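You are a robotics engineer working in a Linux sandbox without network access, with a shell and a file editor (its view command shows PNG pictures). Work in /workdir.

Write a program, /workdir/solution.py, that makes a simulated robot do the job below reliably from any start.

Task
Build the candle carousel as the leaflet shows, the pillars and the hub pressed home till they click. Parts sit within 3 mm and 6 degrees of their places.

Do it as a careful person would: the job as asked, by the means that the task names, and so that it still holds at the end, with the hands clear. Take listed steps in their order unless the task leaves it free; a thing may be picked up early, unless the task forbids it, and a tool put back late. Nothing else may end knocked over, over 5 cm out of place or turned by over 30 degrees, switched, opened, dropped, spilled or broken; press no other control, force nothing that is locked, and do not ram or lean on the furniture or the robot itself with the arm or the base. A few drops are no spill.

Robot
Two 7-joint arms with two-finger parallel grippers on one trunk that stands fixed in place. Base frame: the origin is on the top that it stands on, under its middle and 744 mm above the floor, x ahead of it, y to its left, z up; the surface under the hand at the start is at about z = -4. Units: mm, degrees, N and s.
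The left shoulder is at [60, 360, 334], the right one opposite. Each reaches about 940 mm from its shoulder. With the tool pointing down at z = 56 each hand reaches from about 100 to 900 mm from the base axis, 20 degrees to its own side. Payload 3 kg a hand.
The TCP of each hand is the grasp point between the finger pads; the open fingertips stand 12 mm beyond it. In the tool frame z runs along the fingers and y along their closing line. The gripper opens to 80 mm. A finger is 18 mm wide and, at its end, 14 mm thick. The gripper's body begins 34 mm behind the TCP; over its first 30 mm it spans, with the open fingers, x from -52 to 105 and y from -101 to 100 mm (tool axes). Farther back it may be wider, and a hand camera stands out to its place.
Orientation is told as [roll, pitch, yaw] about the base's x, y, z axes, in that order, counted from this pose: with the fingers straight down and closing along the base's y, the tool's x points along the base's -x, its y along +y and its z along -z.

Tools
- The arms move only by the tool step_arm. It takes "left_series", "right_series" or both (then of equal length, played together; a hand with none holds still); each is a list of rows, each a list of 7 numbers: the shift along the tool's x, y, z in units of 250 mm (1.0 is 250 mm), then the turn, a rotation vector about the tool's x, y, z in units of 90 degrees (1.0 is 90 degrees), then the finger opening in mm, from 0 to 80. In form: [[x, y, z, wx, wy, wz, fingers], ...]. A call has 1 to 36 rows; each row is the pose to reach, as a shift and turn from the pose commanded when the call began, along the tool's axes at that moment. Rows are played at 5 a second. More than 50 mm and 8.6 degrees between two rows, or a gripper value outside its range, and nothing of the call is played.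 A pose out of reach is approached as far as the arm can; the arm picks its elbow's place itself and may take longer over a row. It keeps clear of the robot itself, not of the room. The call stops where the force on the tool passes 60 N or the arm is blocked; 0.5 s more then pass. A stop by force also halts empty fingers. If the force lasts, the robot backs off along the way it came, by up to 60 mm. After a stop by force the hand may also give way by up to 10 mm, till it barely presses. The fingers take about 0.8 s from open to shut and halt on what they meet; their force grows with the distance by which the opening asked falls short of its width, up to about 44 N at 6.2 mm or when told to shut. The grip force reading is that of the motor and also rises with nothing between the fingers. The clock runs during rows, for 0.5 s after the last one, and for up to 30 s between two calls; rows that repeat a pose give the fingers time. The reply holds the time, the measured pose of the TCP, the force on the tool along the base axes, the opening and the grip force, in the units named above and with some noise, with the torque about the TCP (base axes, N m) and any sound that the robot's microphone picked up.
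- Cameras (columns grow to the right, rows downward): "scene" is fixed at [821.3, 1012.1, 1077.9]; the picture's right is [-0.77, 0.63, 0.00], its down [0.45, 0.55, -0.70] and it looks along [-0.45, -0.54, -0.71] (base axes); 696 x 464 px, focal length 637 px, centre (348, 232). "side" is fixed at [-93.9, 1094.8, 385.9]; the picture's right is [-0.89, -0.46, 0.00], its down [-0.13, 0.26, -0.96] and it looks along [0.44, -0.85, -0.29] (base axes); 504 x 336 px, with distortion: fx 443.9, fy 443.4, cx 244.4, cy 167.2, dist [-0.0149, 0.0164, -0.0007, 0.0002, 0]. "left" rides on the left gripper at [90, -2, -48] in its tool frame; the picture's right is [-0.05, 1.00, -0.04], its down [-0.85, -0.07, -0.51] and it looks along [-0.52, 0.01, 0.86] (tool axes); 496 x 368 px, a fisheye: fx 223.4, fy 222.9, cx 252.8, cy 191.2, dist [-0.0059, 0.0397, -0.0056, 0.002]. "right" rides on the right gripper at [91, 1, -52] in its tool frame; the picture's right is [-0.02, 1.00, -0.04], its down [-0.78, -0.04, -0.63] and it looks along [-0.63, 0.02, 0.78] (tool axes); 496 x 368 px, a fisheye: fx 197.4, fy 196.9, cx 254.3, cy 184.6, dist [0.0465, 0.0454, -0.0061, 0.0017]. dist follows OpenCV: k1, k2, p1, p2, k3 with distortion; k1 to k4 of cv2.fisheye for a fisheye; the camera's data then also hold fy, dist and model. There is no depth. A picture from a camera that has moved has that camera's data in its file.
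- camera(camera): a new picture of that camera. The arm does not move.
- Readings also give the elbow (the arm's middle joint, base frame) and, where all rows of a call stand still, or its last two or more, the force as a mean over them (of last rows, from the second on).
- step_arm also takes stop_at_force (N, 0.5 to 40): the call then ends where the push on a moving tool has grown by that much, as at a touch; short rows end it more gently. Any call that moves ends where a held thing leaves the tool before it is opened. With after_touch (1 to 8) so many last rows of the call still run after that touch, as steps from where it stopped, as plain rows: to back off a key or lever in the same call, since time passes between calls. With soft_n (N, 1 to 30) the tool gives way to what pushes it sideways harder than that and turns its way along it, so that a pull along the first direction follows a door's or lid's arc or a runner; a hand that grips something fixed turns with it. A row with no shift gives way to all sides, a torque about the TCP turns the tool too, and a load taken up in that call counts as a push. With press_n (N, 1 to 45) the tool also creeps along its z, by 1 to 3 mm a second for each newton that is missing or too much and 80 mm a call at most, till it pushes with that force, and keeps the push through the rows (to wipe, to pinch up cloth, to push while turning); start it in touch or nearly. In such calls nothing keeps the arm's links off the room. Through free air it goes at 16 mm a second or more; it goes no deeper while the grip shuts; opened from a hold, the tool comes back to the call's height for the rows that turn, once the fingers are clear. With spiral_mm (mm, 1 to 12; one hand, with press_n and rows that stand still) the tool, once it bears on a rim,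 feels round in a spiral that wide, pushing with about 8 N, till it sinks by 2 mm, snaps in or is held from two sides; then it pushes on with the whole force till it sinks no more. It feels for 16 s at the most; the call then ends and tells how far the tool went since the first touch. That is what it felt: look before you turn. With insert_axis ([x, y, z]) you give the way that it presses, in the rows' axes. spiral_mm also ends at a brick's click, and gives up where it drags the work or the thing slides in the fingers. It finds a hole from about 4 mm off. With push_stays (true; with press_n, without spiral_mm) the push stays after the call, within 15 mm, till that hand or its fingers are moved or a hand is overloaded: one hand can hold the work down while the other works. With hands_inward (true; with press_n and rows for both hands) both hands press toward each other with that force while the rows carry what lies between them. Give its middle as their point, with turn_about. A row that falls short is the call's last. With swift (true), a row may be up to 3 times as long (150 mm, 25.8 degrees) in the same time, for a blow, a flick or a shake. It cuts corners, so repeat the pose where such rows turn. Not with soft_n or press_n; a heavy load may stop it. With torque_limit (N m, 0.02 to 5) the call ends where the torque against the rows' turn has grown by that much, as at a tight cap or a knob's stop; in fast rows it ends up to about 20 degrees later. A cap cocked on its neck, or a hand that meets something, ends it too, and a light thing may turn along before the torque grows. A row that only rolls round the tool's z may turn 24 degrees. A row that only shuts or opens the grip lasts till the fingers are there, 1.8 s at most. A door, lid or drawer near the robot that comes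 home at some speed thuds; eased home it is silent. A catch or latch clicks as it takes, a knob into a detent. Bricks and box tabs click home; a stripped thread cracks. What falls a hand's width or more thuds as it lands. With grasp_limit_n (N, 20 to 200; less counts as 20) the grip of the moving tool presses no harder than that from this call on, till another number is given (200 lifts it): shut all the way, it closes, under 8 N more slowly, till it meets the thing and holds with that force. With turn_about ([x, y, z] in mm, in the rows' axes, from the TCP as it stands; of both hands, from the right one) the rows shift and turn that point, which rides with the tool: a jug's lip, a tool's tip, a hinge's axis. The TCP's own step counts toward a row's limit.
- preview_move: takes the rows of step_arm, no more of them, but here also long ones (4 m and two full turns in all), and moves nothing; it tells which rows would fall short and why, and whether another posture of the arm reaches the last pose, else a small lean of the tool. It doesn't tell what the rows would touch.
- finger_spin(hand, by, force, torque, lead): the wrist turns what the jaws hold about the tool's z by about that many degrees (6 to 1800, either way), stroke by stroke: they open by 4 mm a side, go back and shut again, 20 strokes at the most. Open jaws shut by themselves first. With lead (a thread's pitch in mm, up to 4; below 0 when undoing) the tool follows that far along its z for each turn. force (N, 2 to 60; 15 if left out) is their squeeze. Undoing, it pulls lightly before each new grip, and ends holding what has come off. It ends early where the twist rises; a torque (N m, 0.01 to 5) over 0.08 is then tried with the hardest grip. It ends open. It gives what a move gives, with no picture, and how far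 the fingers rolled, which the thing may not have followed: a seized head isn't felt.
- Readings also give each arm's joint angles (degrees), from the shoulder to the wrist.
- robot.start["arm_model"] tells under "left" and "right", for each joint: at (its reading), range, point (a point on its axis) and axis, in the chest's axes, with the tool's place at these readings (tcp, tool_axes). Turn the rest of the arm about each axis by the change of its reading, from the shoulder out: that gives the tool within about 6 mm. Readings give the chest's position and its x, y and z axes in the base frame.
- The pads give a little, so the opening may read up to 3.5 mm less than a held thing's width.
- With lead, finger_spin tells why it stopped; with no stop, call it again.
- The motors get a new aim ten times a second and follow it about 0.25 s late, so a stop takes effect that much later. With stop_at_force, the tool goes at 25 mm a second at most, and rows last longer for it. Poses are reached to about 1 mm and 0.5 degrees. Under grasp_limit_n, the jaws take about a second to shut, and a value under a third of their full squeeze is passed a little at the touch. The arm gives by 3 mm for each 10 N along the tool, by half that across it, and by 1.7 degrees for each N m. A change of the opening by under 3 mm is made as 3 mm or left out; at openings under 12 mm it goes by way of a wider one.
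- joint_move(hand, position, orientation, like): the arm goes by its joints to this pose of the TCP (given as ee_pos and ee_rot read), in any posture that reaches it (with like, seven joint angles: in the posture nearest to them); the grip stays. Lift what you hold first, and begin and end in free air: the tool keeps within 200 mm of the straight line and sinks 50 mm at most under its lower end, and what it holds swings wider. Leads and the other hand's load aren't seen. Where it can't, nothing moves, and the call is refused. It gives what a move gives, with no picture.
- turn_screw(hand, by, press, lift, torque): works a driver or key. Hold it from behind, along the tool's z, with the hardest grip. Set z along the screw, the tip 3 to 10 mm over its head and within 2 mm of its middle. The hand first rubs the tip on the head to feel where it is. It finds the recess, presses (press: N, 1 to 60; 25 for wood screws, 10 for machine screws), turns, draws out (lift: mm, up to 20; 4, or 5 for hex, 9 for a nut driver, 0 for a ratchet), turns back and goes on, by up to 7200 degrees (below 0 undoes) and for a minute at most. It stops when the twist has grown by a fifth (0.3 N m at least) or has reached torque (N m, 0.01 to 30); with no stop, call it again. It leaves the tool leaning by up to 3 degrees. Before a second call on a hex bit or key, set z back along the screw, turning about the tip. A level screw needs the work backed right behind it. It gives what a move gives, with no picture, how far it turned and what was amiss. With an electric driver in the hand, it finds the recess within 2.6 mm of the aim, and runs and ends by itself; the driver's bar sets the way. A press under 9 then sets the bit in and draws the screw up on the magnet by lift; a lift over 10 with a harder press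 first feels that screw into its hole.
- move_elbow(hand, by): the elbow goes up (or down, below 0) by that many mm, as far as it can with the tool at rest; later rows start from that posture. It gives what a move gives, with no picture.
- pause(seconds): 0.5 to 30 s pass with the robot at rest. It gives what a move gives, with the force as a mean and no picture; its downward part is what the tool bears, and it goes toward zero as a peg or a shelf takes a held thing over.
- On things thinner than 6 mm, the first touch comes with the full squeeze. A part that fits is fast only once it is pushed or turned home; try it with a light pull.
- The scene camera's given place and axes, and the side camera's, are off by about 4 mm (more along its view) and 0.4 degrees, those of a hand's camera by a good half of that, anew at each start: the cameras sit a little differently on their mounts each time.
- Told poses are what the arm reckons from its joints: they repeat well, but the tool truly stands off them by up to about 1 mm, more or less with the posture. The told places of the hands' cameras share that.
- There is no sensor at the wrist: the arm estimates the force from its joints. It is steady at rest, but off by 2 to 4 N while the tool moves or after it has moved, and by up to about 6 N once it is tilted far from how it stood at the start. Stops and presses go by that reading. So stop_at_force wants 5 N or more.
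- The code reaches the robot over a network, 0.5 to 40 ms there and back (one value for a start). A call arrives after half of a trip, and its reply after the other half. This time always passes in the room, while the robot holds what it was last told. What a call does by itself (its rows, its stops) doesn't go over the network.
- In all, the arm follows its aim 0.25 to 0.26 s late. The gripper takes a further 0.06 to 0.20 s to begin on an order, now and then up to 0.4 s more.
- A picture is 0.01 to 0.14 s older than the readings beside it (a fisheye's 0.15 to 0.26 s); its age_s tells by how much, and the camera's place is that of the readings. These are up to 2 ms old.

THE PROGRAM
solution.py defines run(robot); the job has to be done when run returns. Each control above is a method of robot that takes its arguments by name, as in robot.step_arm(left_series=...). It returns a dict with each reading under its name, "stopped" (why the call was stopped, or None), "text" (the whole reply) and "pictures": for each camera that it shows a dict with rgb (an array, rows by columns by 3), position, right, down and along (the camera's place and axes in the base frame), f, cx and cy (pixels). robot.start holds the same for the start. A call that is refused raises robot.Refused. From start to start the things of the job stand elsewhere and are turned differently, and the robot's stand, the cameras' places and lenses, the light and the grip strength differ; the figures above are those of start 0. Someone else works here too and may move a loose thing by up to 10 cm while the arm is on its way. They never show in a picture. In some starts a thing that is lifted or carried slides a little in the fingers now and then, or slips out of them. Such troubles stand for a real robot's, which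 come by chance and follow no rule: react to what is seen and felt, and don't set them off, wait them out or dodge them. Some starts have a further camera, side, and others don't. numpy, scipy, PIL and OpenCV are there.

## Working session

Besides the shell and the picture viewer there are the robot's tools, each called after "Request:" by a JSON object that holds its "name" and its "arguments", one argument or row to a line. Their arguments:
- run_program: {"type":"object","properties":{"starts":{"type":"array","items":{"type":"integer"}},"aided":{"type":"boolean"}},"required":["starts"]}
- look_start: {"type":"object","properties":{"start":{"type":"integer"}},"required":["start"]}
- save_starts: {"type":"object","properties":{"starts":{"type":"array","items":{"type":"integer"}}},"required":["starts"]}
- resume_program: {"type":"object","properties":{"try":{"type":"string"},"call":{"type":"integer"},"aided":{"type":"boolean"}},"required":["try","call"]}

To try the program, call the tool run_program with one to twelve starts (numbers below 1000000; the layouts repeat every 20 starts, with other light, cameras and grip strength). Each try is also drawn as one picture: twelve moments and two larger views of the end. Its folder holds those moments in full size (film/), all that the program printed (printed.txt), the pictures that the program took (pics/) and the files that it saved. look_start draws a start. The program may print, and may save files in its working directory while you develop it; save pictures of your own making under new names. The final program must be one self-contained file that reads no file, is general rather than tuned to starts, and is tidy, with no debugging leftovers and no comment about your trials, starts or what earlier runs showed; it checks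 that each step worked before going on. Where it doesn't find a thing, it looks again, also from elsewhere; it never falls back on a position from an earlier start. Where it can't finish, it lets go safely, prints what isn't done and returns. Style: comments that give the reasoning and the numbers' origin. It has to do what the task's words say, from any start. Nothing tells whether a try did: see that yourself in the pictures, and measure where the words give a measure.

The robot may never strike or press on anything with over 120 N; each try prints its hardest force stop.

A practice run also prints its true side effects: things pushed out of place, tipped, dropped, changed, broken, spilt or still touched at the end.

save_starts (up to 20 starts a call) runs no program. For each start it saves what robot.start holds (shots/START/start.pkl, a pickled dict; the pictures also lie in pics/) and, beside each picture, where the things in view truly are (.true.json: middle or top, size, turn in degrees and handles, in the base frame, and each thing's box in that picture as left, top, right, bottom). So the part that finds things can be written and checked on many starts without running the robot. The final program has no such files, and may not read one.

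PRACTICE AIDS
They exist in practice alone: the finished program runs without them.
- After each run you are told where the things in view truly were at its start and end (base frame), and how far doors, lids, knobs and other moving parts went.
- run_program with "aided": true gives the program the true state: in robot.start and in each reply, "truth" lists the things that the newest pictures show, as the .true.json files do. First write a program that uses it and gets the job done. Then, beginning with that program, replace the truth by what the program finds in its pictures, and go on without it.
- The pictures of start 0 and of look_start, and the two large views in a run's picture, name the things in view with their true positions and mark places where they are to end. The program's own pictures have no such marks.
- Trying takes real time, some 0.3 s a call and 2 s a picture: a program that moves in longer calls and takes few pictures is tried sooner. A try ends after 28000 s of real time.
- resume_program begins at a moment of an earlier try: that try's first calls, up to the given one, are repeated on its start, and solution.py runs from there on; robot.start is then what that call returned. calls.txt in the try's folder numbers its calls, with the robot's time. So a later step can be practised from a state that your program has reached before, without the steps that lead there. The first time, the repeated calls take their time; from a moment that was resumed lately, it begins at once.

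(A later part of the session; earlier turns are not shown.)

```bash
cd /workdir/dev && python3 - <<'E'
from ed import *
sub('k_build','''        if fallen:
            arm.feel(shifted(rest.tool if rest else source.pose @ inverse(thing.local), -2 * UP), 15)
        else:
            self.enter(arm, shifted(source.pose, UP * (27 if thing.kind in RACKED else 12)), shifted(source.pose, -UP))
        thing.attach(source.seat and source.seat.owner, source.seat)
''','''        if thing.kind in RACKED and not fallen:
            self.enter(arm, shifted(source.pose, UP * 27), shifted(source.pose, -UP))
        else:
            goal = rest.tool if rest else source.pose @ inverse(thing.local)
            arm.settle(shifted(goal, 12 * UP))
            arm.feel(shifted(goal, -2 * UP), 15)
        thing.attach(source.seat and source.seat.owner, source.seat)
        if not fallen:
            thing.pose = source.pose
''')
sub('g_world','''            if fallen:
                middle = apply(guess, shape.middle)
                guess = hunt(shape, nearest(views, middle), guess, (4, 4, 4, 6, 6, 6), pose(middle), self.solids())
''','''            if fallen or kind in SPOTS:  # their patches of colour place them only to a centimetre
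                middle, doubt = apply(guess, shape.middle), (4, 4, 4, 6, 6, 6) if fallen else (6, 6, 0, 0, 0, 0)
                guess = hunt(shape, nearest(views, middle), guess, doubt, pose(middle), self.solids())
''')
E
cat > sv.py <<'E'
"sv.py glob : the first sweep's finds on recorded runs, against the truth"
import sys,glob,pickle,subprocess,os,time
p=f'/tmp/ks_{os.getpid()}.py'; subprocess.run(['python3','/workdir/dev/build.py','final','out='+p],capture_output=True); exec(compile(open(p).read(),p,'exec'))
TN={'carousel base':'base','spindle':'spindle','carousel disc':'disc','fir tree':'tree','toadstool':'toadstool','wooden bell':'bell','three-armed crown':'crown','vane':'vane','small red candle':'candle'}
class R: pass
for d in sorted(sum((glob.glob('/workdir/runs/'+g) for g in sys.argv[1:]),[])):
    L=pickle.load(open(d+'/log.pkl','rb')); R.start=L[0][2]; b=Builder(R); w=b.world; t0=time.process_time()
    views=[View(b.arms[a['camera']=='right'].camera,o['pictures'][a['camera']],80) for nm,a,o in L if nm=='camera' and o['pictures'][a['camera']]['n']<45][:8]
    for arm in b.arms:
        own=[v for v in views if v.camera is arm.camera]; arm.camera.gains=np.median([white_balance(v.rgb) for v in own],axis=0)
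        for v in own: v.balance()
        find_pads(arm.camera,own)
    b.lookout.find_base(views); w.add_missing(views,least=0.68)
    miss=[k for k,c in COUNTS.items() if len(w.all(k))<c]
    bad=[t.kind for t in w.things if t.kind in TN.values() and min(norm(vec(*x['centre'])-t.middle) for x in R.start['truth'] if TN.get(x['name'])==t.kind)>(40 if t.kind=='crown' else 12)]
    low=sorted((round(float(w.sight_loose(t.kind,views,t.pose,[t]).agreement),2),t.kind) for t in w.things if t.kind not in FLAT)[:3]
    print(d[14:],'missing',miss,'bad',bad,low,f'{time.process_time()-t0:.0f}s',flush=True)
E
OMP_NUM_THREADS=1 python3 sv.py '036*'; cat /tmp/k2.txt; cd ..; dev/pp.sh 036_start13 560 660 150 | grep -v "sight spindle" | head -24;  dev/pp.sh 036_start13 800 825 170
```

```text
036_start13 missing [] bad [] [(0.78, 'pillar'), (0.81, 'spindle'), (0.87, 'candle')] 22s
036_start14 missing [] bad [] [(0.74, 'toadstool'), (0.82, 'spindle'), (0.85, 'candle')] 18s
036_start21 missing [] bad [] [(0.75, 'spindle'), (0.83, 'toadstool'), (0.85, 'tree')] 17s
036_start22 missing ['vane'] bad [] [(0.82, 'toadstool'), (0.86, 'spindle'), (0.88, 'candle')] 23s
036_start23 missing [] bad [] [(0.86, 'candle'), (0.87, 'candle'), (0.87, 'toadstool')] 23s
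036_start24 missing ['pillar'] bad [] [(0.77, 'toadstool'), (0.79, 'spindle'), (0.89, 'candle')] 23s
036_start25 missing [] bad [] [(0.76, 'toadstool'), (0.84, 'spindle'), (0.86, 'candle')] 22s
036_start26 missing [] bad [] [(0.78, 'candle'), (0.81, 'spindle'), (0.83, 'toadstool')] 23s
036_start27 missing ['spindle'] bad [] [(0.83, 'toadstool'), (0.88, 'candle'), (0.89, 'vane')] 21s
036_start28 missing [] bad [] [(0.81, 'candle'), (0.85, 'toadstool'), (0.87, 'spindle')] 22s
036_start29 missing [] bad [] [(0.81, 'spindle'), (0.87, 'candle'), (0.87, 'toadstool')] 22s
036_start7 missing [] bad [] [(0.74, 'spindle'), (0.77, 'toadstool'), (0.87, 'candle')] 18s
ok 1
71 FAILED 7s 16 ['disc: the left arm stopped: out of reach'] (69, 'place disc')
ok 59
[560 670s] width 24.9 exp 26.9
[560 670s] PLACE crown right [ 366. -130. 200.] yaw -143 tilt 10 cost 6.7 q [ 37. -29. 0. 160. 0. 39. -180.] cpu 71
[565 678s] held crown agr 0.99 n 340 tcp [-0.6 -0.3 -0.5] rot [-0. -0.1 -0.2] foot [-0.6 -0.2 -0.5] w 24.9 |  [-18.4 25. -2.5] foot 247.0 tilt 1 yaw 9
[579 690s] held crown agr 0.98 n 340 tcp [-0. 0. -0.] rot [ 0.1 0. -0.1] foot [ 0. 0. -0.] w 24.9 |  [-18.4 25.2 -1.7] foot 229.0 tilt 0 yaw 97.0
[584 696s] feel miss [ 0.2 0.3 -0.3] dF [-0.2 -3.2 -0.8]
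[585 698s] feel miss [-0.1 -0.4 0.5] dF [ 0.5 0.9 -0.1]
[586 698s] feel miss [-0.5 -0.3 -0.3] dF [ 1. -0.7 0.5]
[592 704s] feel miss [ 0.4 -0.1 12.6] dF [-0.1 -2.1 1. ]
[595 707s] feel miss [ 0.1 0.7 12.5] dF [-1.6 -0.4 3.2]
[599 711s] feel miss [ 1.2 -0.4 12.4] dF [1.7 0.7 0.7]
[605 716s] feel miss [ 0.5 -0. 12.2] dF [ 0.8 -1.1 0.2]
[609 720s] feel miss [ 0.3 0.1 12.5] dF [-0.8 -1.9 0.3]
[615 725s] feel miss [ 0.1 0.2 12. ] dF [-0.6 -1.1 -1.5]
[621 730s] feel miss [-0.4 0.2 12.5] dF [1.1 3. 1.2]
[622 731s] !! crown: it found no way in
[622 731s] PLACE crown right [ 365. -130. 200.] yaw 96 tilt 10 cost 11.5 q [ 40. -21. -0. 150. -10. 57. -50.] cpu 75
[627 738s] held crown agr 0.99 n 355 tcp [-0.8 -0.2 -0.5] rot [ 1.3 5. -5.8] foot [ 1. -0.4 -0.2] w 24.3 |  [29.9 6.6 -1.9] foot 240.0 tilt 5 yaw -17.
[641 750s] held crown agr 0.98 n 355 tcp [-0. 0. 0.] rot [ 0. 0. -0.] foot [-0. -0. 0.] w 24.3 |  [30.1 4.7 -1.7] foot 229.0 tilt 0 yaw -20.0
[646 757s] feel miss [-0.3 -0.3 -0.4] dF [ 0.5 1.4 -2. ]
[647 758s] feel miss [ 0. 0.4 -0.1] dF [ 0. -0.4 -0.3]
[648 759s] feel miss [-0.2 -0.1 0.4] dF [-0.2 0.7 1.2]
[651 762s] feel miss [ 0.2 -0.1 2.1] dF [-0.6 -3.8 6.9]
[655 766s] check crown agr 0.97 n 306 in seat [-0.3 -0.4 0.1] lean 0.2 yaw 120.0 |  [29.9 4.7 -1.2] foot 178.0 tilt 0 yaw -20.0
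[655 766s] PICK hub right [ 274. -403. 34.] yaw -1 tilt 24 cost 8.1 q [-11. -4. 2. 168. -5. 40. -4.] cpu 81
[804 925s] held vane agr 0.94 n 137 tcp [-1.5 0.3 -0.2] rot [ 0.2 -0.2 0.6] foot [-1.6 0.4 -0.1] w 10.8 |  [-0.9 0. -1.2] foot 271.0 tilt 1 yaw 10.0
[812 934s] sight crown agr 0.85 n 319 d [-1.7 0.3 0.7] rot [ 0.9 -0.5 0.1] in seat [ 0.5 -0.3 0.4] lean 1.1 yaw 120.2 |  [32.8 5.5 -1.4] foot 178.0 tilt 0 yaw -19.0
[812 934s] sight hub agr 0.50 n 2119 d [-1. 0.8 1.9] rot [-0.7 -0.2 0.1] in seat [ 0.1 -1.7 1.3] lean 1.5 yaw -59.7 
[812 934s] !! vane: the hub does not show where it should be
[812 934s] PLACE vane right [380. -98. 264.] yaw 71 tilt -1 cost 21.2 q [ 39. -22. 0. 146. 2. 56. -33.] cpu 98
[817 940s] held vane agr 0.95 n 137 tcp [0.2 0.1 0. ] rot [ 0.1 -0.2 0.1] foot [0.1 0. 0.1] w 10.8 |  [-0.4 -1.7 -1.1] foot 273.0 tilt 1 yaw 71.0
[825 947s] sight crown agr 0.94 n 305 d [ 0.8 0.3 -0.5] rot [-1.5 1.6 0.4] in seat [ 0.7 0.4 -0.2] lean 1.6 yaw 120.6 |  [31.6 5. -1.5] foot 178.0 tilt 0 yaw -19.0
[825 947s] sight hub agr 0.57 n 2118 d [ 1. 0.1 -0.7] rot [-2.1 1. 0.1] in seat [-0.3 0.9 -0.1] lean 0.4 yaw -60.0 
 
```

```bash
cd /workdir && wc -l src/*.py && ls runs | tail -20 && cat dev/build.py && cat dev/sum.sh
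```

```text
    13 src/a_head.py
   110 src/b_geom.py
    68 src/c_kin.py
   165 src/d_solid.py
   120 src/e_parts.py
   361 src/f_vision.py
   289 src/g_world.py
   327 src/h_arm.py
   277 src/i_plan.py
   131 src/j_survey.py
   482 src/k_build.py
  2343 total
033_start7
034_start7
035_start7
036_start13
036_start14
036_start21
036_start22
036_start23
036_start24
036_start25
036_start26
036_start27
036_start28
036_start29
036_start7
037_start21
038_start21
039_start21
040_start21
041_start21
"build.py [final] [stop=kind] [resume=run:call]"
import sys,glob,pickle,base64
o=dict(a.split('=') if '=' in a else (a,1) for a in sys.argv[1:])
src='\n\n\n'.join(open(f).read().strip('\n') for f in sorted(glob.glob('/workdir/src/*.py')))+'\n'
if 'final' not in o:
    R=None
    if 'resume' in o:
        r,n=o['resume'].split(':'); R=(int(n),base64.b64encode(pickle.load(open(f'/workdir/runs/{r}/snaps.pkl','rb'))[int(n)]).decode())
    src+=open('/workdir/dev/hooks.py').read()+f"STOP_AT={o.get('stop')!r}\nRESUME={R!r}\n"
    if 'extra' in o: src+=open(o['extra']).read()
compile(src,'s','exec'); open(o.get('out','/workdir/solution.py'),'w').write(src); print(len(src.split('\n')),'lines')
#!/bin/bash
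# sum.sh NNN : problems of all runs of a batch
for d in $(ls -d /workdir/runs/$1_start* | sort -V); do echo "== $(basename $d)"; grep '!!\|RETURNED\|STOPPED\|Error\|Failed:\|heard' $d/printed.txt | grep -v "'heard: snap'" | sed 's/  */ /g' | cut -c1-${3:-140} | uniq -f2 | head -${2:-8}; done
```

```bash
cd /workdir && cat src/k_build.py
```

```text
# ---------------------------------------------------------------------------
# Building
# ---------------------------------------------------------------------------
# The leaflet's steps, in its order. A place is (part, what it goes on, radius, angle, height, depth of the fit).
STEPS = [
    [("spindle", "base", 0, 0, 22, 24)],
    [("disc", "base", 0, 0, 51.3, 185.7)],
    [(kind, "disc", PEG_RING, angle, 6.3, 10.2) for kind, (_, angle) in SPOTS.items()],
    [("candle", "base", CANDLE_RING, angle, 22.8, 15.2) for angle in (30, 150, 270)],
    [("pillar", "base", PILLAR_RING, angle, 24, 16) for angle in (90, 210, 330)],
    [("crown", "base", 0, 0, 189.8, 46.6)],
    [("hub", "crown", 0, 0, 32.5, 14.5)],
    [("vane", "hub", VANE_RING, angle, 21, 18.2) for angle in range(0, 360, 60)],
]
CLICKING = ("pillar", "hub")
TIGHT = ("candle", *CLICKING)
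HARDEST_PRESS = 50  # N; no fit needs more than 42, and the reading may be off by 6
CLICKS = {"click", "snap"}  # what the microphone may call it
ASIDE = {"disc": 110, "crown": 50, "hub": 50, "vane": 75}  # they hide their seats till they are moved this far
# The fits have about 0.6 mm of play, and the pictures err most along the camera's view.
PROBES = [(0, 0), (1.3, 0), (-1.3, 0), (0, 1.3), (0, -1.3), (2.6, 0), (-2.6, 0)]
PATIENCE = 15  # setbacks with one part before the job is given up

Source = namedtuple("Source", "grip posture pose seat local")


class Builder:
    def __init__(self, robot):
        self.world = World()
        self.arms = left, right = [Arm(robot, name, self.world) for name in ("left", "right")]
        left.other, right.other = right, left
        self.lookout = Lookout(self.world, self.arms)
        self.seats, self.flaws = {}, []
        self.arm, self.source = left, None  # the arm at work, and where it took its part from
        self.tray_way_back = None

    def open_seats(self, step):
        """The seats of a step that are still empty."""
        scale = self.world.scale
        for kind, owner, radius, angle, height, depth in step:
            period = 120 if kind == "disc" else PERIODS.get(kind, 1)
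            local = upright(polar(radius, angle, height) * scale, angle)
            self.seats.setdefault((kind, angle), Seat(kind, self.world.the(owner), local, depth * scale, period))
        seats = [self.seats[kind, angle] for kind, _, _, angle, _, _ in step]
        return [seat for seat in seats if all(thing.seat is not seat for thing in self.world.things)]

    def build(self):
        setbacks = fumbles = 0  # since a seat was filled, and since a part was gripped
        while (seats := next(filter(None, map(self.open_seats, STEPS)), None)) or self.tray_way_back:
            try:
                if self.arm.has_slid:
                    self.sight_held(self.arm.look())
                self.lookout.find_lost(self.arm)
                if fumbles % 4 == 3:
                    self.put_back()
                    raise Changed("it was put down, as a fresh grip may do better")
                if not seats:
                    self.return_tray()
                elif not self.free_vanes(seats) and self.advance(seats) in seats:
                    setbacks = 0
            except Failed as failure:
                print(f"{seats[0].kind if seats else 'tray'}: {failure}")
                self.arm = self.arm.other if self.arm.other.held else self.arm
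                setbacks, fumbles = setbacks + 1, fumbles + 1
                if setbacks > PATIENCE or isinstance(failure, Missing):
                    raise
            fumbles *= bool(self.arm.held)

    def free_vanes(self, seats):
        """Slides the tray outward once all vanes left on it are too near the shoulder; tells whether it did."""
        arm, vanes = self.arms[1], [thing for thing in self.world.on_tray() if thing.kind == "vane"]
        if seats[0].kind != "vane" or self.arm.held or self.tray_way_back or not 0 < len(vanes) < COUNTS["vane"]:
            return False
        if max(norm((vane.pose[:3, 3] - arm.chain.shoulder)[:2]) for vane in vanes) > EASY_REACH:
            return False
        path = plan_tray_path(self.world, arm, vanes)
        if path:
            self.slide_tray(path, [path[0], self.world.the("tray").pose])
        return bool(path)

    def return_tray(self):
        self.slide_tray(self.tray_way_back, None)

    def slide_tray(self, path, way_back):
        """Drags the tray by its rack through these poses."""
        def level(T):
            return upright((*T[:2, 3], self.world.table), bearing(T[:3, 0]))

        def follow(T):
            for thing, place in places.items():
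                thing.pose = level(T) @ place

        self.arm = arm = self.arms[1]
        tray = self.world.the("tray")
        stand = plan_tray_grip(self.world, arm, path)
        arm.other.park()
        self.take_hold(stand, RACK_GRIP)
        grasp = inverse(level(tray.pose)) @ arm.pose
        places = {thing: inverse(level(tray.pose)) @ thing.pose for thing in [tray, *self.world.on_tray()]}
        try:
            # It weighs about 4 N, so a push of 15 N means that it has met something.
            if any(arm.feel(level(T) @ grasp, force=15) > 15 for T in path):
                way_back = way_back or path[-1:]
                raise Failed("the tray met something")
        finally:
            self.tray_way_back = way_back
            follow(arm.pose @ inverse(grasp))
            arm.grip(RACK_GRIP.opening)
            arm.move(shifted(arm.pose, 90 * UP))
        follow(self.sight(tray, [arm.look()]).pose)

    def plan(self, arms, things, seats):
        """The move that takes one of these like parts to a seat, or else to a socket to be gripped anew there."""
        world, kind = self.world, things[0].kind
        goals = [seat for seat in seats if seat.kind == kind]
        # The sockets are free till the pillars come.
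        stages = [Seat(kind, world.the("base"), pose(polar(PILLAR_RING, angle, 39.5) * world.scale), 0, 60)
                  for angle in (90, 210, 330)]
        if kind == "disc":
            if not (things[0].seat or (things[0].parent and self.source.grip is SIDE_GRIP)):
                return plan_move(world, arms, things, stages, GRIPS[kind])  # on the tray it lies too low for that grip
            if (move := plan_move(world, arms, things, goals, [SIDE_GRIP])).cost < 35:
                return move
            goals[0].period = 6  # it spins freely, so the turn that the leaflet shows is only the first choice
            return plan_move(world, arms, things, goals, [SIDE_GRIP])
        move = plan_move(world, arms, things, goals, GRIPS[kind])
        if kind in SPOTS and not things[0].staged and not (move.place and move.place.cost < 20):
            return plan_move(world, arms, things, stages, GRIPS[kind])
        return move

    def next_pick(self, seats):
        moves = []
        for kind in sorted({seat.kind for seat in seats}):
            things = [thing for thing in self.world.all(kind) if thing.seat not in self.seats.values()]
            fallen = [thing for thing in things if not thing.seat and self.world.is_fallen(kind, thing.pose)]
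            if (move := self.plan(self.arms, things, seats)).pick:
                moves.append(move)
            elif fallen and (move := plan_rescue(self.world, self.arms, fallen[0])).pick:
                return move
        if not moves:
            thing = (fallen or things)[0]
            thing.lost = thing.parent is None  # it may lie otherwise than was seen
            raise Failed("no hand can take it")
        # Of the figures, the one with the least room goes first, while the disc is still bare.
        return max(moves, key=lambda move: move.place.cost + move.cost - 3 * move.pick.cost)

    def next_for_held(self, seats):
        """Where the held part goes: to its seat or, if it is held by its foot, into the other hand."""
        arm, thing, move = self.arm, self.arm.held, NO_MOVE
        arm.other.park()
        if not any(self.source.grip is grip for grip in FOOT_GRIPS[thing.kind]):
            move = self.plan([arm], [thing], seats)
        else:
            meetings = meeting_poses(arm)
            while not move.pick and (view := arm.look_from(meetings)):
                self.sight_held(view)
                move = self.plan([arm.other], [thing], seats)
        if move is NO_MOVE:
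            self.put_back()
            raise Changed("it was put down, as this grip leads nowhere")
        return move

    def advance(self, seats):
        """Takes up the next part, or puts the held one in its seat; returns that part or that seat."""
        move = self.next_for_held(seats) if self.arm.held else self.next_pick(seats)
        stand, action = (move.pick, self.pick) if move.pick else (move.place, self.place)
        self.arm = stand.arm
        try:
            if not self.arm.other.held:
                self.arm.other.park()
            action(stand, move.grip)
        except Failed as failure:
            if not isinstance(failure, (Changed, Slipped)):
                self.world.failures.append(stand.tool)
                if move.pick and stand.subject.parent is None:
                    stand.subject.lost = True
            raise
        return stand.subject

    def sight(self, thing, views):
        """Corrects the pose of a thing, after that of what it is mounted on."""
        if thing.seat:
            self.sight(thing.parent, views)
        if thing.seat or thing.kind == "base":
            seen = self.world.sight_mounted(thing, views)
        else:
            seen = self.world.sight_loose(thing.kind, views, thing.pose, [thing])
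        if seen.agreement > (0.4 if thing.kind == "spindle" else 0.5):
            thing.pose = seen.pose
        elif seen.count > 100 or not (thing.seat or thing.kind == "base"):  # a held part may hide all of it
            if thing.seat and not thing.seat.depth:
                thing.attach(None)
            thing.lost = thing.parent is None
            raise Failed(f"the {thing.kind} does not show where it should be")
        return seen

    def sight_held(self, view, doubted=False):
        """Corrects the part's pose in the fingers."""
        arm, thing, taken = self.arm, self.arm.held, view.tool @ self.source.local
        views, others = [view], [*self.world.solids(), (view.hand, view.tool)]
        # Its errors are told at the TCP, with y along the closing line and z along the part.
        about = view.tool @ pose(axes=turn((0, bearing(self.source.local[[2, 0], 2]), 0)))
        spin = {"disc": 8, "crown": 8, "hub": 8, "vane": 4}.get(thing.kind, 0)  # a round neck rolls as the pads shut

        def fit(guess, doubt):
            return Sighting([(thing.shape, np.eye(4))], views, guess, doubt, others, about)

        def merit(rival):
            """The pictures and the opening must both agree, and a pose gains nothing by being half hidden."""
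            x, y, z = apply(inverse(view.tool) @ rival.pose, thing.shape.skin).T
            pinched = y[(np.abs(x) < 10) & (z > -9) & (z < 13)]
            misfit = not len(pinched) or not -2 < np.ptp(pinched) - arm.width < 6
            return 0.4 + (rival.agreement - 0.4) * min(1, (rival.count + 1) / (seen.count + 1)) - 0.2 * misfit

        def as_taken():
            """One view tells little along its own line, and the part's height was well known when it was taken."""
            return likeliest(fit(nudged(taken, vec(0, 0, 0, 0, 0, rolled), about), (1, 0.7, 0.4, 0.7, 1.5, spin))
                             for rolled in ((0, -12, 12) if thing.kind in THREADED else (0,)))

        def as_slid():
            """It may have slid down or turned, but only between the flat pads."""
            down = view.tool[:3, :3] @ unit(-view.tool[2, :3] * (1, 0, 1))
            hunted = (hunt(thing.shape, views, shifted(taken, down * slide), (2.5, 0, 3, 0, 5, spin), about, others)
                      for slide in range(0, 37, 6))
            return max((fit(T, (2, 0.7, 2, 0.7, 3, spin)) for T in (taken, *hunted)), key=merit)

        seen, doubted = as_taken(), doubted or arm.has_slid
        if not doubted and (merit(seen) < 0.85 or norm((seen.pose - taken)[:3, 3]) > 2):
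            doubted = merit(seen) < 0.6 or merit(as_slid()) > merit(seen) + 0.06
        if doubted:
            views += arm.other.look_across(thing.middle)
            seen = as_taken()
            if merit(slid := as_slid()) > merit(seen) + 0.08 / len(views) * (not arm.has_slid):
                seen, self.source = slid, self.source._replace(local=inverse(view.tool) @ slid.pose)
        arm.known_width = arm.width
        if seen.agreement < (0.4 if thing.kind == "spindle" else 0.5):
            raise Failed(f"the {thing.kind} does not show in the fingers as it was taken")
        thing.local, view.load[0] = inverse(view.tool) @ seen.pose, (thing.shape, seen.pose)
        return seen

    def take_hold(self, stand, grip):
        """Comes down on a thing, with a look from above, and shuts the fingers on it; returns the last view."""
        arm, thing = stand.arm, stand.subject
        arm.grip(grip.opening)
        arm.travel(stand.posture)
        views = [self.lookout.watch(arm)] + ([arm.other.look()] if arm.other.held else [])
        self.sight(thing, views)
        goal, above = thing.pose @ stand.grasp, arm.pose
        stand.confirm(goal)
        arm.move(shifted(goal, 0.7 * (above - stand.tool)[:3, 3]))
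        try:
            free, lying = arm.force, lean_of(thing.pose) > 45
            short, push = arm.feel(goal), (arm.force - free)[2]
            if short > (5 if lying else 2):
                raise Failed("the fingers touched something on their way down")
            if grounded := lying and (short > 1.2 or push > 4):  # they would drag the tray as they shut
                arm.move(shifted(arm.pose, UP * (1.5 + 0.3 * max(push, 0))))
            views.append(arm.look())
            self.sight(thing, views)
            goal = thing.pose @ stand.grasp
            if lying:
                goal[2, 3] = max(goal[2, 3], arm.pose[2, 3] - (not grounded))
            arm.settle(goal)
            arm.grip(0, grasp_limit_n=20 if thing.kind in SPOTS else 200)  # a hard grip squeezes a taper out
            # Under the full squeeze the pads give by up to 3.5 mm.
            if not -5 < arm.width - grip.width * self.world.scale < 2 or arm.width < 2:
                raise Failed(f"the fingers shut to {arm.width:.1f} mm")
        except Failed:
            arm.grip(grip.opening)
            arm.move(above)
            raise
        return views[-1]

    def pick(self, stand, grip):
        arm, giver, thing = stand.arm, stand.arm.other, stand.subject
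        before = self.take_hold(stand, grip)
        self.source = Source(grip, stand.posture, thing.pose, thing.seat, inverse(arm.pose) @ thing.pose)
        handed, way_out = giver.held, thing.pose[:3, 2] if lean_of(thing.pose) < 7 else UP
        thing.attach(arm)
        arm.known_width = arm.width
        if handed:
            self.source = self.source._replace(posture=None, pose=pose(thing.pose[:3, 3]))
            giver.grip(giver.width + 10)
            giver.move(giver.pose @ pose((0, 0, -HAND_GAP)), 80)
        elif thing.kind in RACKED:
            arm.move(shifted(arm.pose, way_out * 30), 25)
            if way_out is not UP and self.world.rack_has_risen(thing, self.source.pose, before, arm.look()):
                self.put_back()
                raise Failed("it jammed in its hole")
        else:
            arm.move(shifted(arm.pose, way_out * 8), 50)

    def put_back(self):
        """Sets the held part down: where it stood or, if it had fallen, where there is more room."""
        arm, thing, source = self.arm, self.arm.held, self.source
        fallen = not source.seat and self.world.is_fallen(thing.kind, source.pose)
        rest = fallen and plan_rest(self.world, arm, source.pose).place
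        if not rest and source.posture is None:
            raise Failed("there is no room to put it down")
        arm.other.park()
        if rest or norm((thing.pose - source.pose)[:2, 3]) > 10:
            arm.travel((rest or source).posture)
        above = arm.pose
        if thing.kind in RACKED and not fallen:
            self.enter(arm, shifted(source.pose, UP * 27), shifted(source.pose, -UP))
        else:
            goal = rest.tool if rest else source.pose @ inverse(thing.local)
            arm.settle(shifted(goal, 12 * UP))
            arm.feel(shifted(goal, -2 * UP), 15)
        thing.attach(source.seat and source.seat.owner, source.seat)
        if not fallen:
            thing.pose = source.pose
        arm.grip(arm.width + 16)
        arm.move(above)
        thing.lost = fallen  # it may roll

    @staticmethod
    def enter(arm, outside, inside):
        """Lowers the held part from one pose toward another; where it meets a rim, it tries a little aside."""
        thing = arm.held
        for ahead, aside in PROBES:
            probe = turn(UP * (bearing(arm.pose[:3, 1]) - 90)) @ (ahead, aside, 0)
            arm.settle(shifted(outside, probe), thing.local)
            arm.feel(shifted(inside, probe) @ inverse(thing.local), 12)
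            if (outside - thing.pose)[2, 3] > min(7, (outside - inside)[2, 3] - 4):
                return
        arm.move(shifted(arm.pose, 15 * UP), 50)
        raise Failed("it found no way in")

    def place(self, stand, grip):
        arm, seat, thing = stand.arm, stand.subject, stand.arm.held
        spun = stand.grasp @ thing.local  # the part's turn in its seat
        threaded = thing.kind in THREADED and seat.depth > 0
        spindle = self.world.the("spindle")

        def over(height, share=0):
            """The part's pose over its seat; by share it follows the lean of the spindle's tip."""
            tip = apply(spindle.pose, UP * spindle.shape.skin[:, 2].max())
            return shifted(seat.pose @ pose(UP * height) @ spun, share * (tip - seat.pose[:3, 3]) * (1, 1, 0))

        arm.travel(stand.posture)
        views = [self.lookout.watch(arm)]
        self.sight_held(views[0])
        if thing.kind in ("disc", "hub"):  # they spin freely, so the hand keeps its turn however they have rolled
            spun = upright((0, 0, 0), bearing((stand.grasp @ thing.local)[:3, 0]))
        if thing.kind in ASIDE and seat.depth:
            views += arm.look_past(ASIDE[thing.kind])
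        self.sight(seat.owner, views)
        if threaded:
            self.sight(spindle, views)
        stand.confirm(over(0) @ inverse(thing.local))
        arm.settle(over(seat.depth + 8, threaded), thing.local)
        views.append(arm.look())
        self.sight_held(views[-1])
        if not threaded:
            self.sight(seat.owner, views)
        try:
            self.insert(seat, over, threaded)
        except Slipped as failure:
            print(failure)  # from so near it has most likely dropped into its seat
        unpressed, thing.lost = thing.lost and thing.kind in TIGHT, False
        thing.staged = not seat.depth
        thing.attach(seat.owner, seat)
        thing.pose = over(0) @ pose(axes=turn((0, 2 * (thing.kind == "vane"), 0)))  # a vane droops in its hole
        arm.grip(arm.width + (9 if thing.kind in ("vane", *SPOTS) else 16))
        if grip is SIDE_GRIP:
            arm.move(arm.pose @ pose((0, 0, -30)))
        arm.move(shifted(arm.pose, UP * 45))
        views = [arm.look()]
        self.check(thing, views, unpressed)
        if thing.kind in ("spindle", "disc", *SPOTS) and seat.depth:  # its lean follows the load
            self.sight(spindle, views)

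    def insert(self, seat, over, threaded):
        """Takes the held part from just over its seat all the way in, or back up."""
        arm, thing = self.arm, self.arm.held
        above, arm.heard = arm.pose, set()
        if threaded and thing.kind != "hub":
            self.enter(arm, over(seat.depth + 2.5, 1), over(seat.depth - 22, 1))
            # Once the tip is through, the part stands the spindle upright.
            for height, speed in ((seat.depth - 24, 12), (15, 25)):
                if arm.feel(over(height) @ inverse(thing.local), speed) > 3:
                    arm.move(above, 50)
                    raise Failed("it caught on the spindle")
            self.enter(arm, over(14), over(-1.5))
        else:
            self.enter(arm, over(seat.depth + 2.5, threaded), over(-1.5))
        if seat.height_of(thing) < seat.depth - 3 and (thing.kind in TIGHT or seat.height_of(thing) > 1.5):
            self.press(arm, seat)
        if arm.heard & CLICKS:
            return
        if seat.height_of(thing) > 2.5:  # or it is home, and has slid in the fingers
            self.sight_held(arm.look(), doubted=True)
        if (short := seat.height_of(thing)) > 2.5:
            arm.move(above, 50)
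            raise Failed(f"it stopped {short:.1f} mm above its place")
        if thing.kind in CLICKING:
            self.flaws.append(f"a {thing.kind} was pressed with {HARDEST_PRESS} N, but no click was heard")

    def sits_right(self, thing, views, least):
        """Whether the views show a mounted part within the task's 3 mm and 6 degrees, and that sighting."""
        self.sight(thing.parent, views)
        seen = self.world.sight_mounted(thing, views)
        off = inverse(thing.seat.pose) @ seen.pose
        return seen.agreement > least and norm(off[:3, 3]) < 3 and lean_of(off) < 6, seen

    def check(self, thing, views, unpressed):
        """A part that isn't fast in its seat, not even as seen from other sides, is to be taken up again."""
        right, seen = self.sits_right(thing, views, 0.65)
        if not right:
            right, seen = self.sits_right(thing, views + self.arm.look_around(thing.middle, 170), 0.45)
        shows = seen.agreement > 0.45
        if not unpressed and (right or (shows and not thing.seat.depth)):
            return
        if not unpressed and (thing.kind in CLICKING or (shows and thing.kind in THREADED)):
            self.flaws.append(f"a {thing.kind} does not show right in its place")  # pulling at it would lift the rest
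        elif shows:
            owner = thing.seat.owner
            thing.pose, thing.seat = seen.pose, Seat(thing.kind, owner, inverse(owner.pose) @ seen.pose, 0, 360)
            raise Failed("it does not sit right")
        else:
            thing.attach(None)
            thing.lost = True
            raise Failed("it has not stayed in its place")

    def press(self, arm, seat):
        """Presses the held part home. The arm gives way, so that a step of 3 mm adds only some 7 N."""
        thing, start, rest, aim = arm.held, arm.pose, arm.force, arm.pose
        most = HARDEST_PRESS if thing.kind in TIGHT else 14
        for _ in range(16):
            # Each step also undoes the arm's giving way sideways, which would tilt the part.
            before, goal = arm.pose, pose((*start[:2, 3], arm.pose[2, 3] - 3), start[:3, :3])
            if arm.heard & CLICKS:
                break
            if arm.line(goal)["stopped"]:
                return  # the robot has backed off by itself
            aim, force = aim @ inverse(before) @ goal, norm(arm.force - rest)
            on_its_floor = force > 16 and (before - arm.pose)[2, 3] < 0.4 and seat.height_of(thing) < 0.7
            if force > most or (on_its_floor and thing.kind not in CLICKING):
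                break
        arm.line(arm.pose @ inverse(aim) @ arm.pose)  # the aim comes back to where the tool is

    def let_go(self):
        """Opens the hand only once its part bears on something: its old place, or else whatever is below."""
        try:
            self.put_back()
        except Failed:
            if self.arm.held:
                drop = self.arm.held.skin[:, 2].min() - self.world.table
                self.arm.feel(shifted(self.arm.pose, -UP * drop))
                self.arm.held.attach(None)
                self.arm.grip(self.arm.width + 16)

    def park(self):
        self.arm.park()
        self.arm.other.park()

    def finish(self):
        """Leaves the hands empty and clear, and tells what isn't done."""
        for step, due in ((self.let_go, self.arm.held), (self.return_tray, self.tray_way_back), (self.park, True)):
            try:
                if due:
                    step()
            except Failed as failure:
                self.flaws.append(str(failure))
        done = [key for key, seat in self.seats.items() if any(thing.seat is seat for thing in self.world.things)]
        left = [kind for step in STEPS for kind, _, _, angle, _, _ in step if (kind, angle) not in done]
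        if left:
            self.flaws.append("not mounted: " + ", ".join(left))
        print("Not done: " + "; ".join(self.flaws) if self.flaws else "The carousel is built.")


def run(robot):
    builder = Builder(robot)
    try:
        builder.lookout.survey()
        builder.build()
    except Failed as failure:
        builder.flaws.append(str(failure))
    builder.finish()
```

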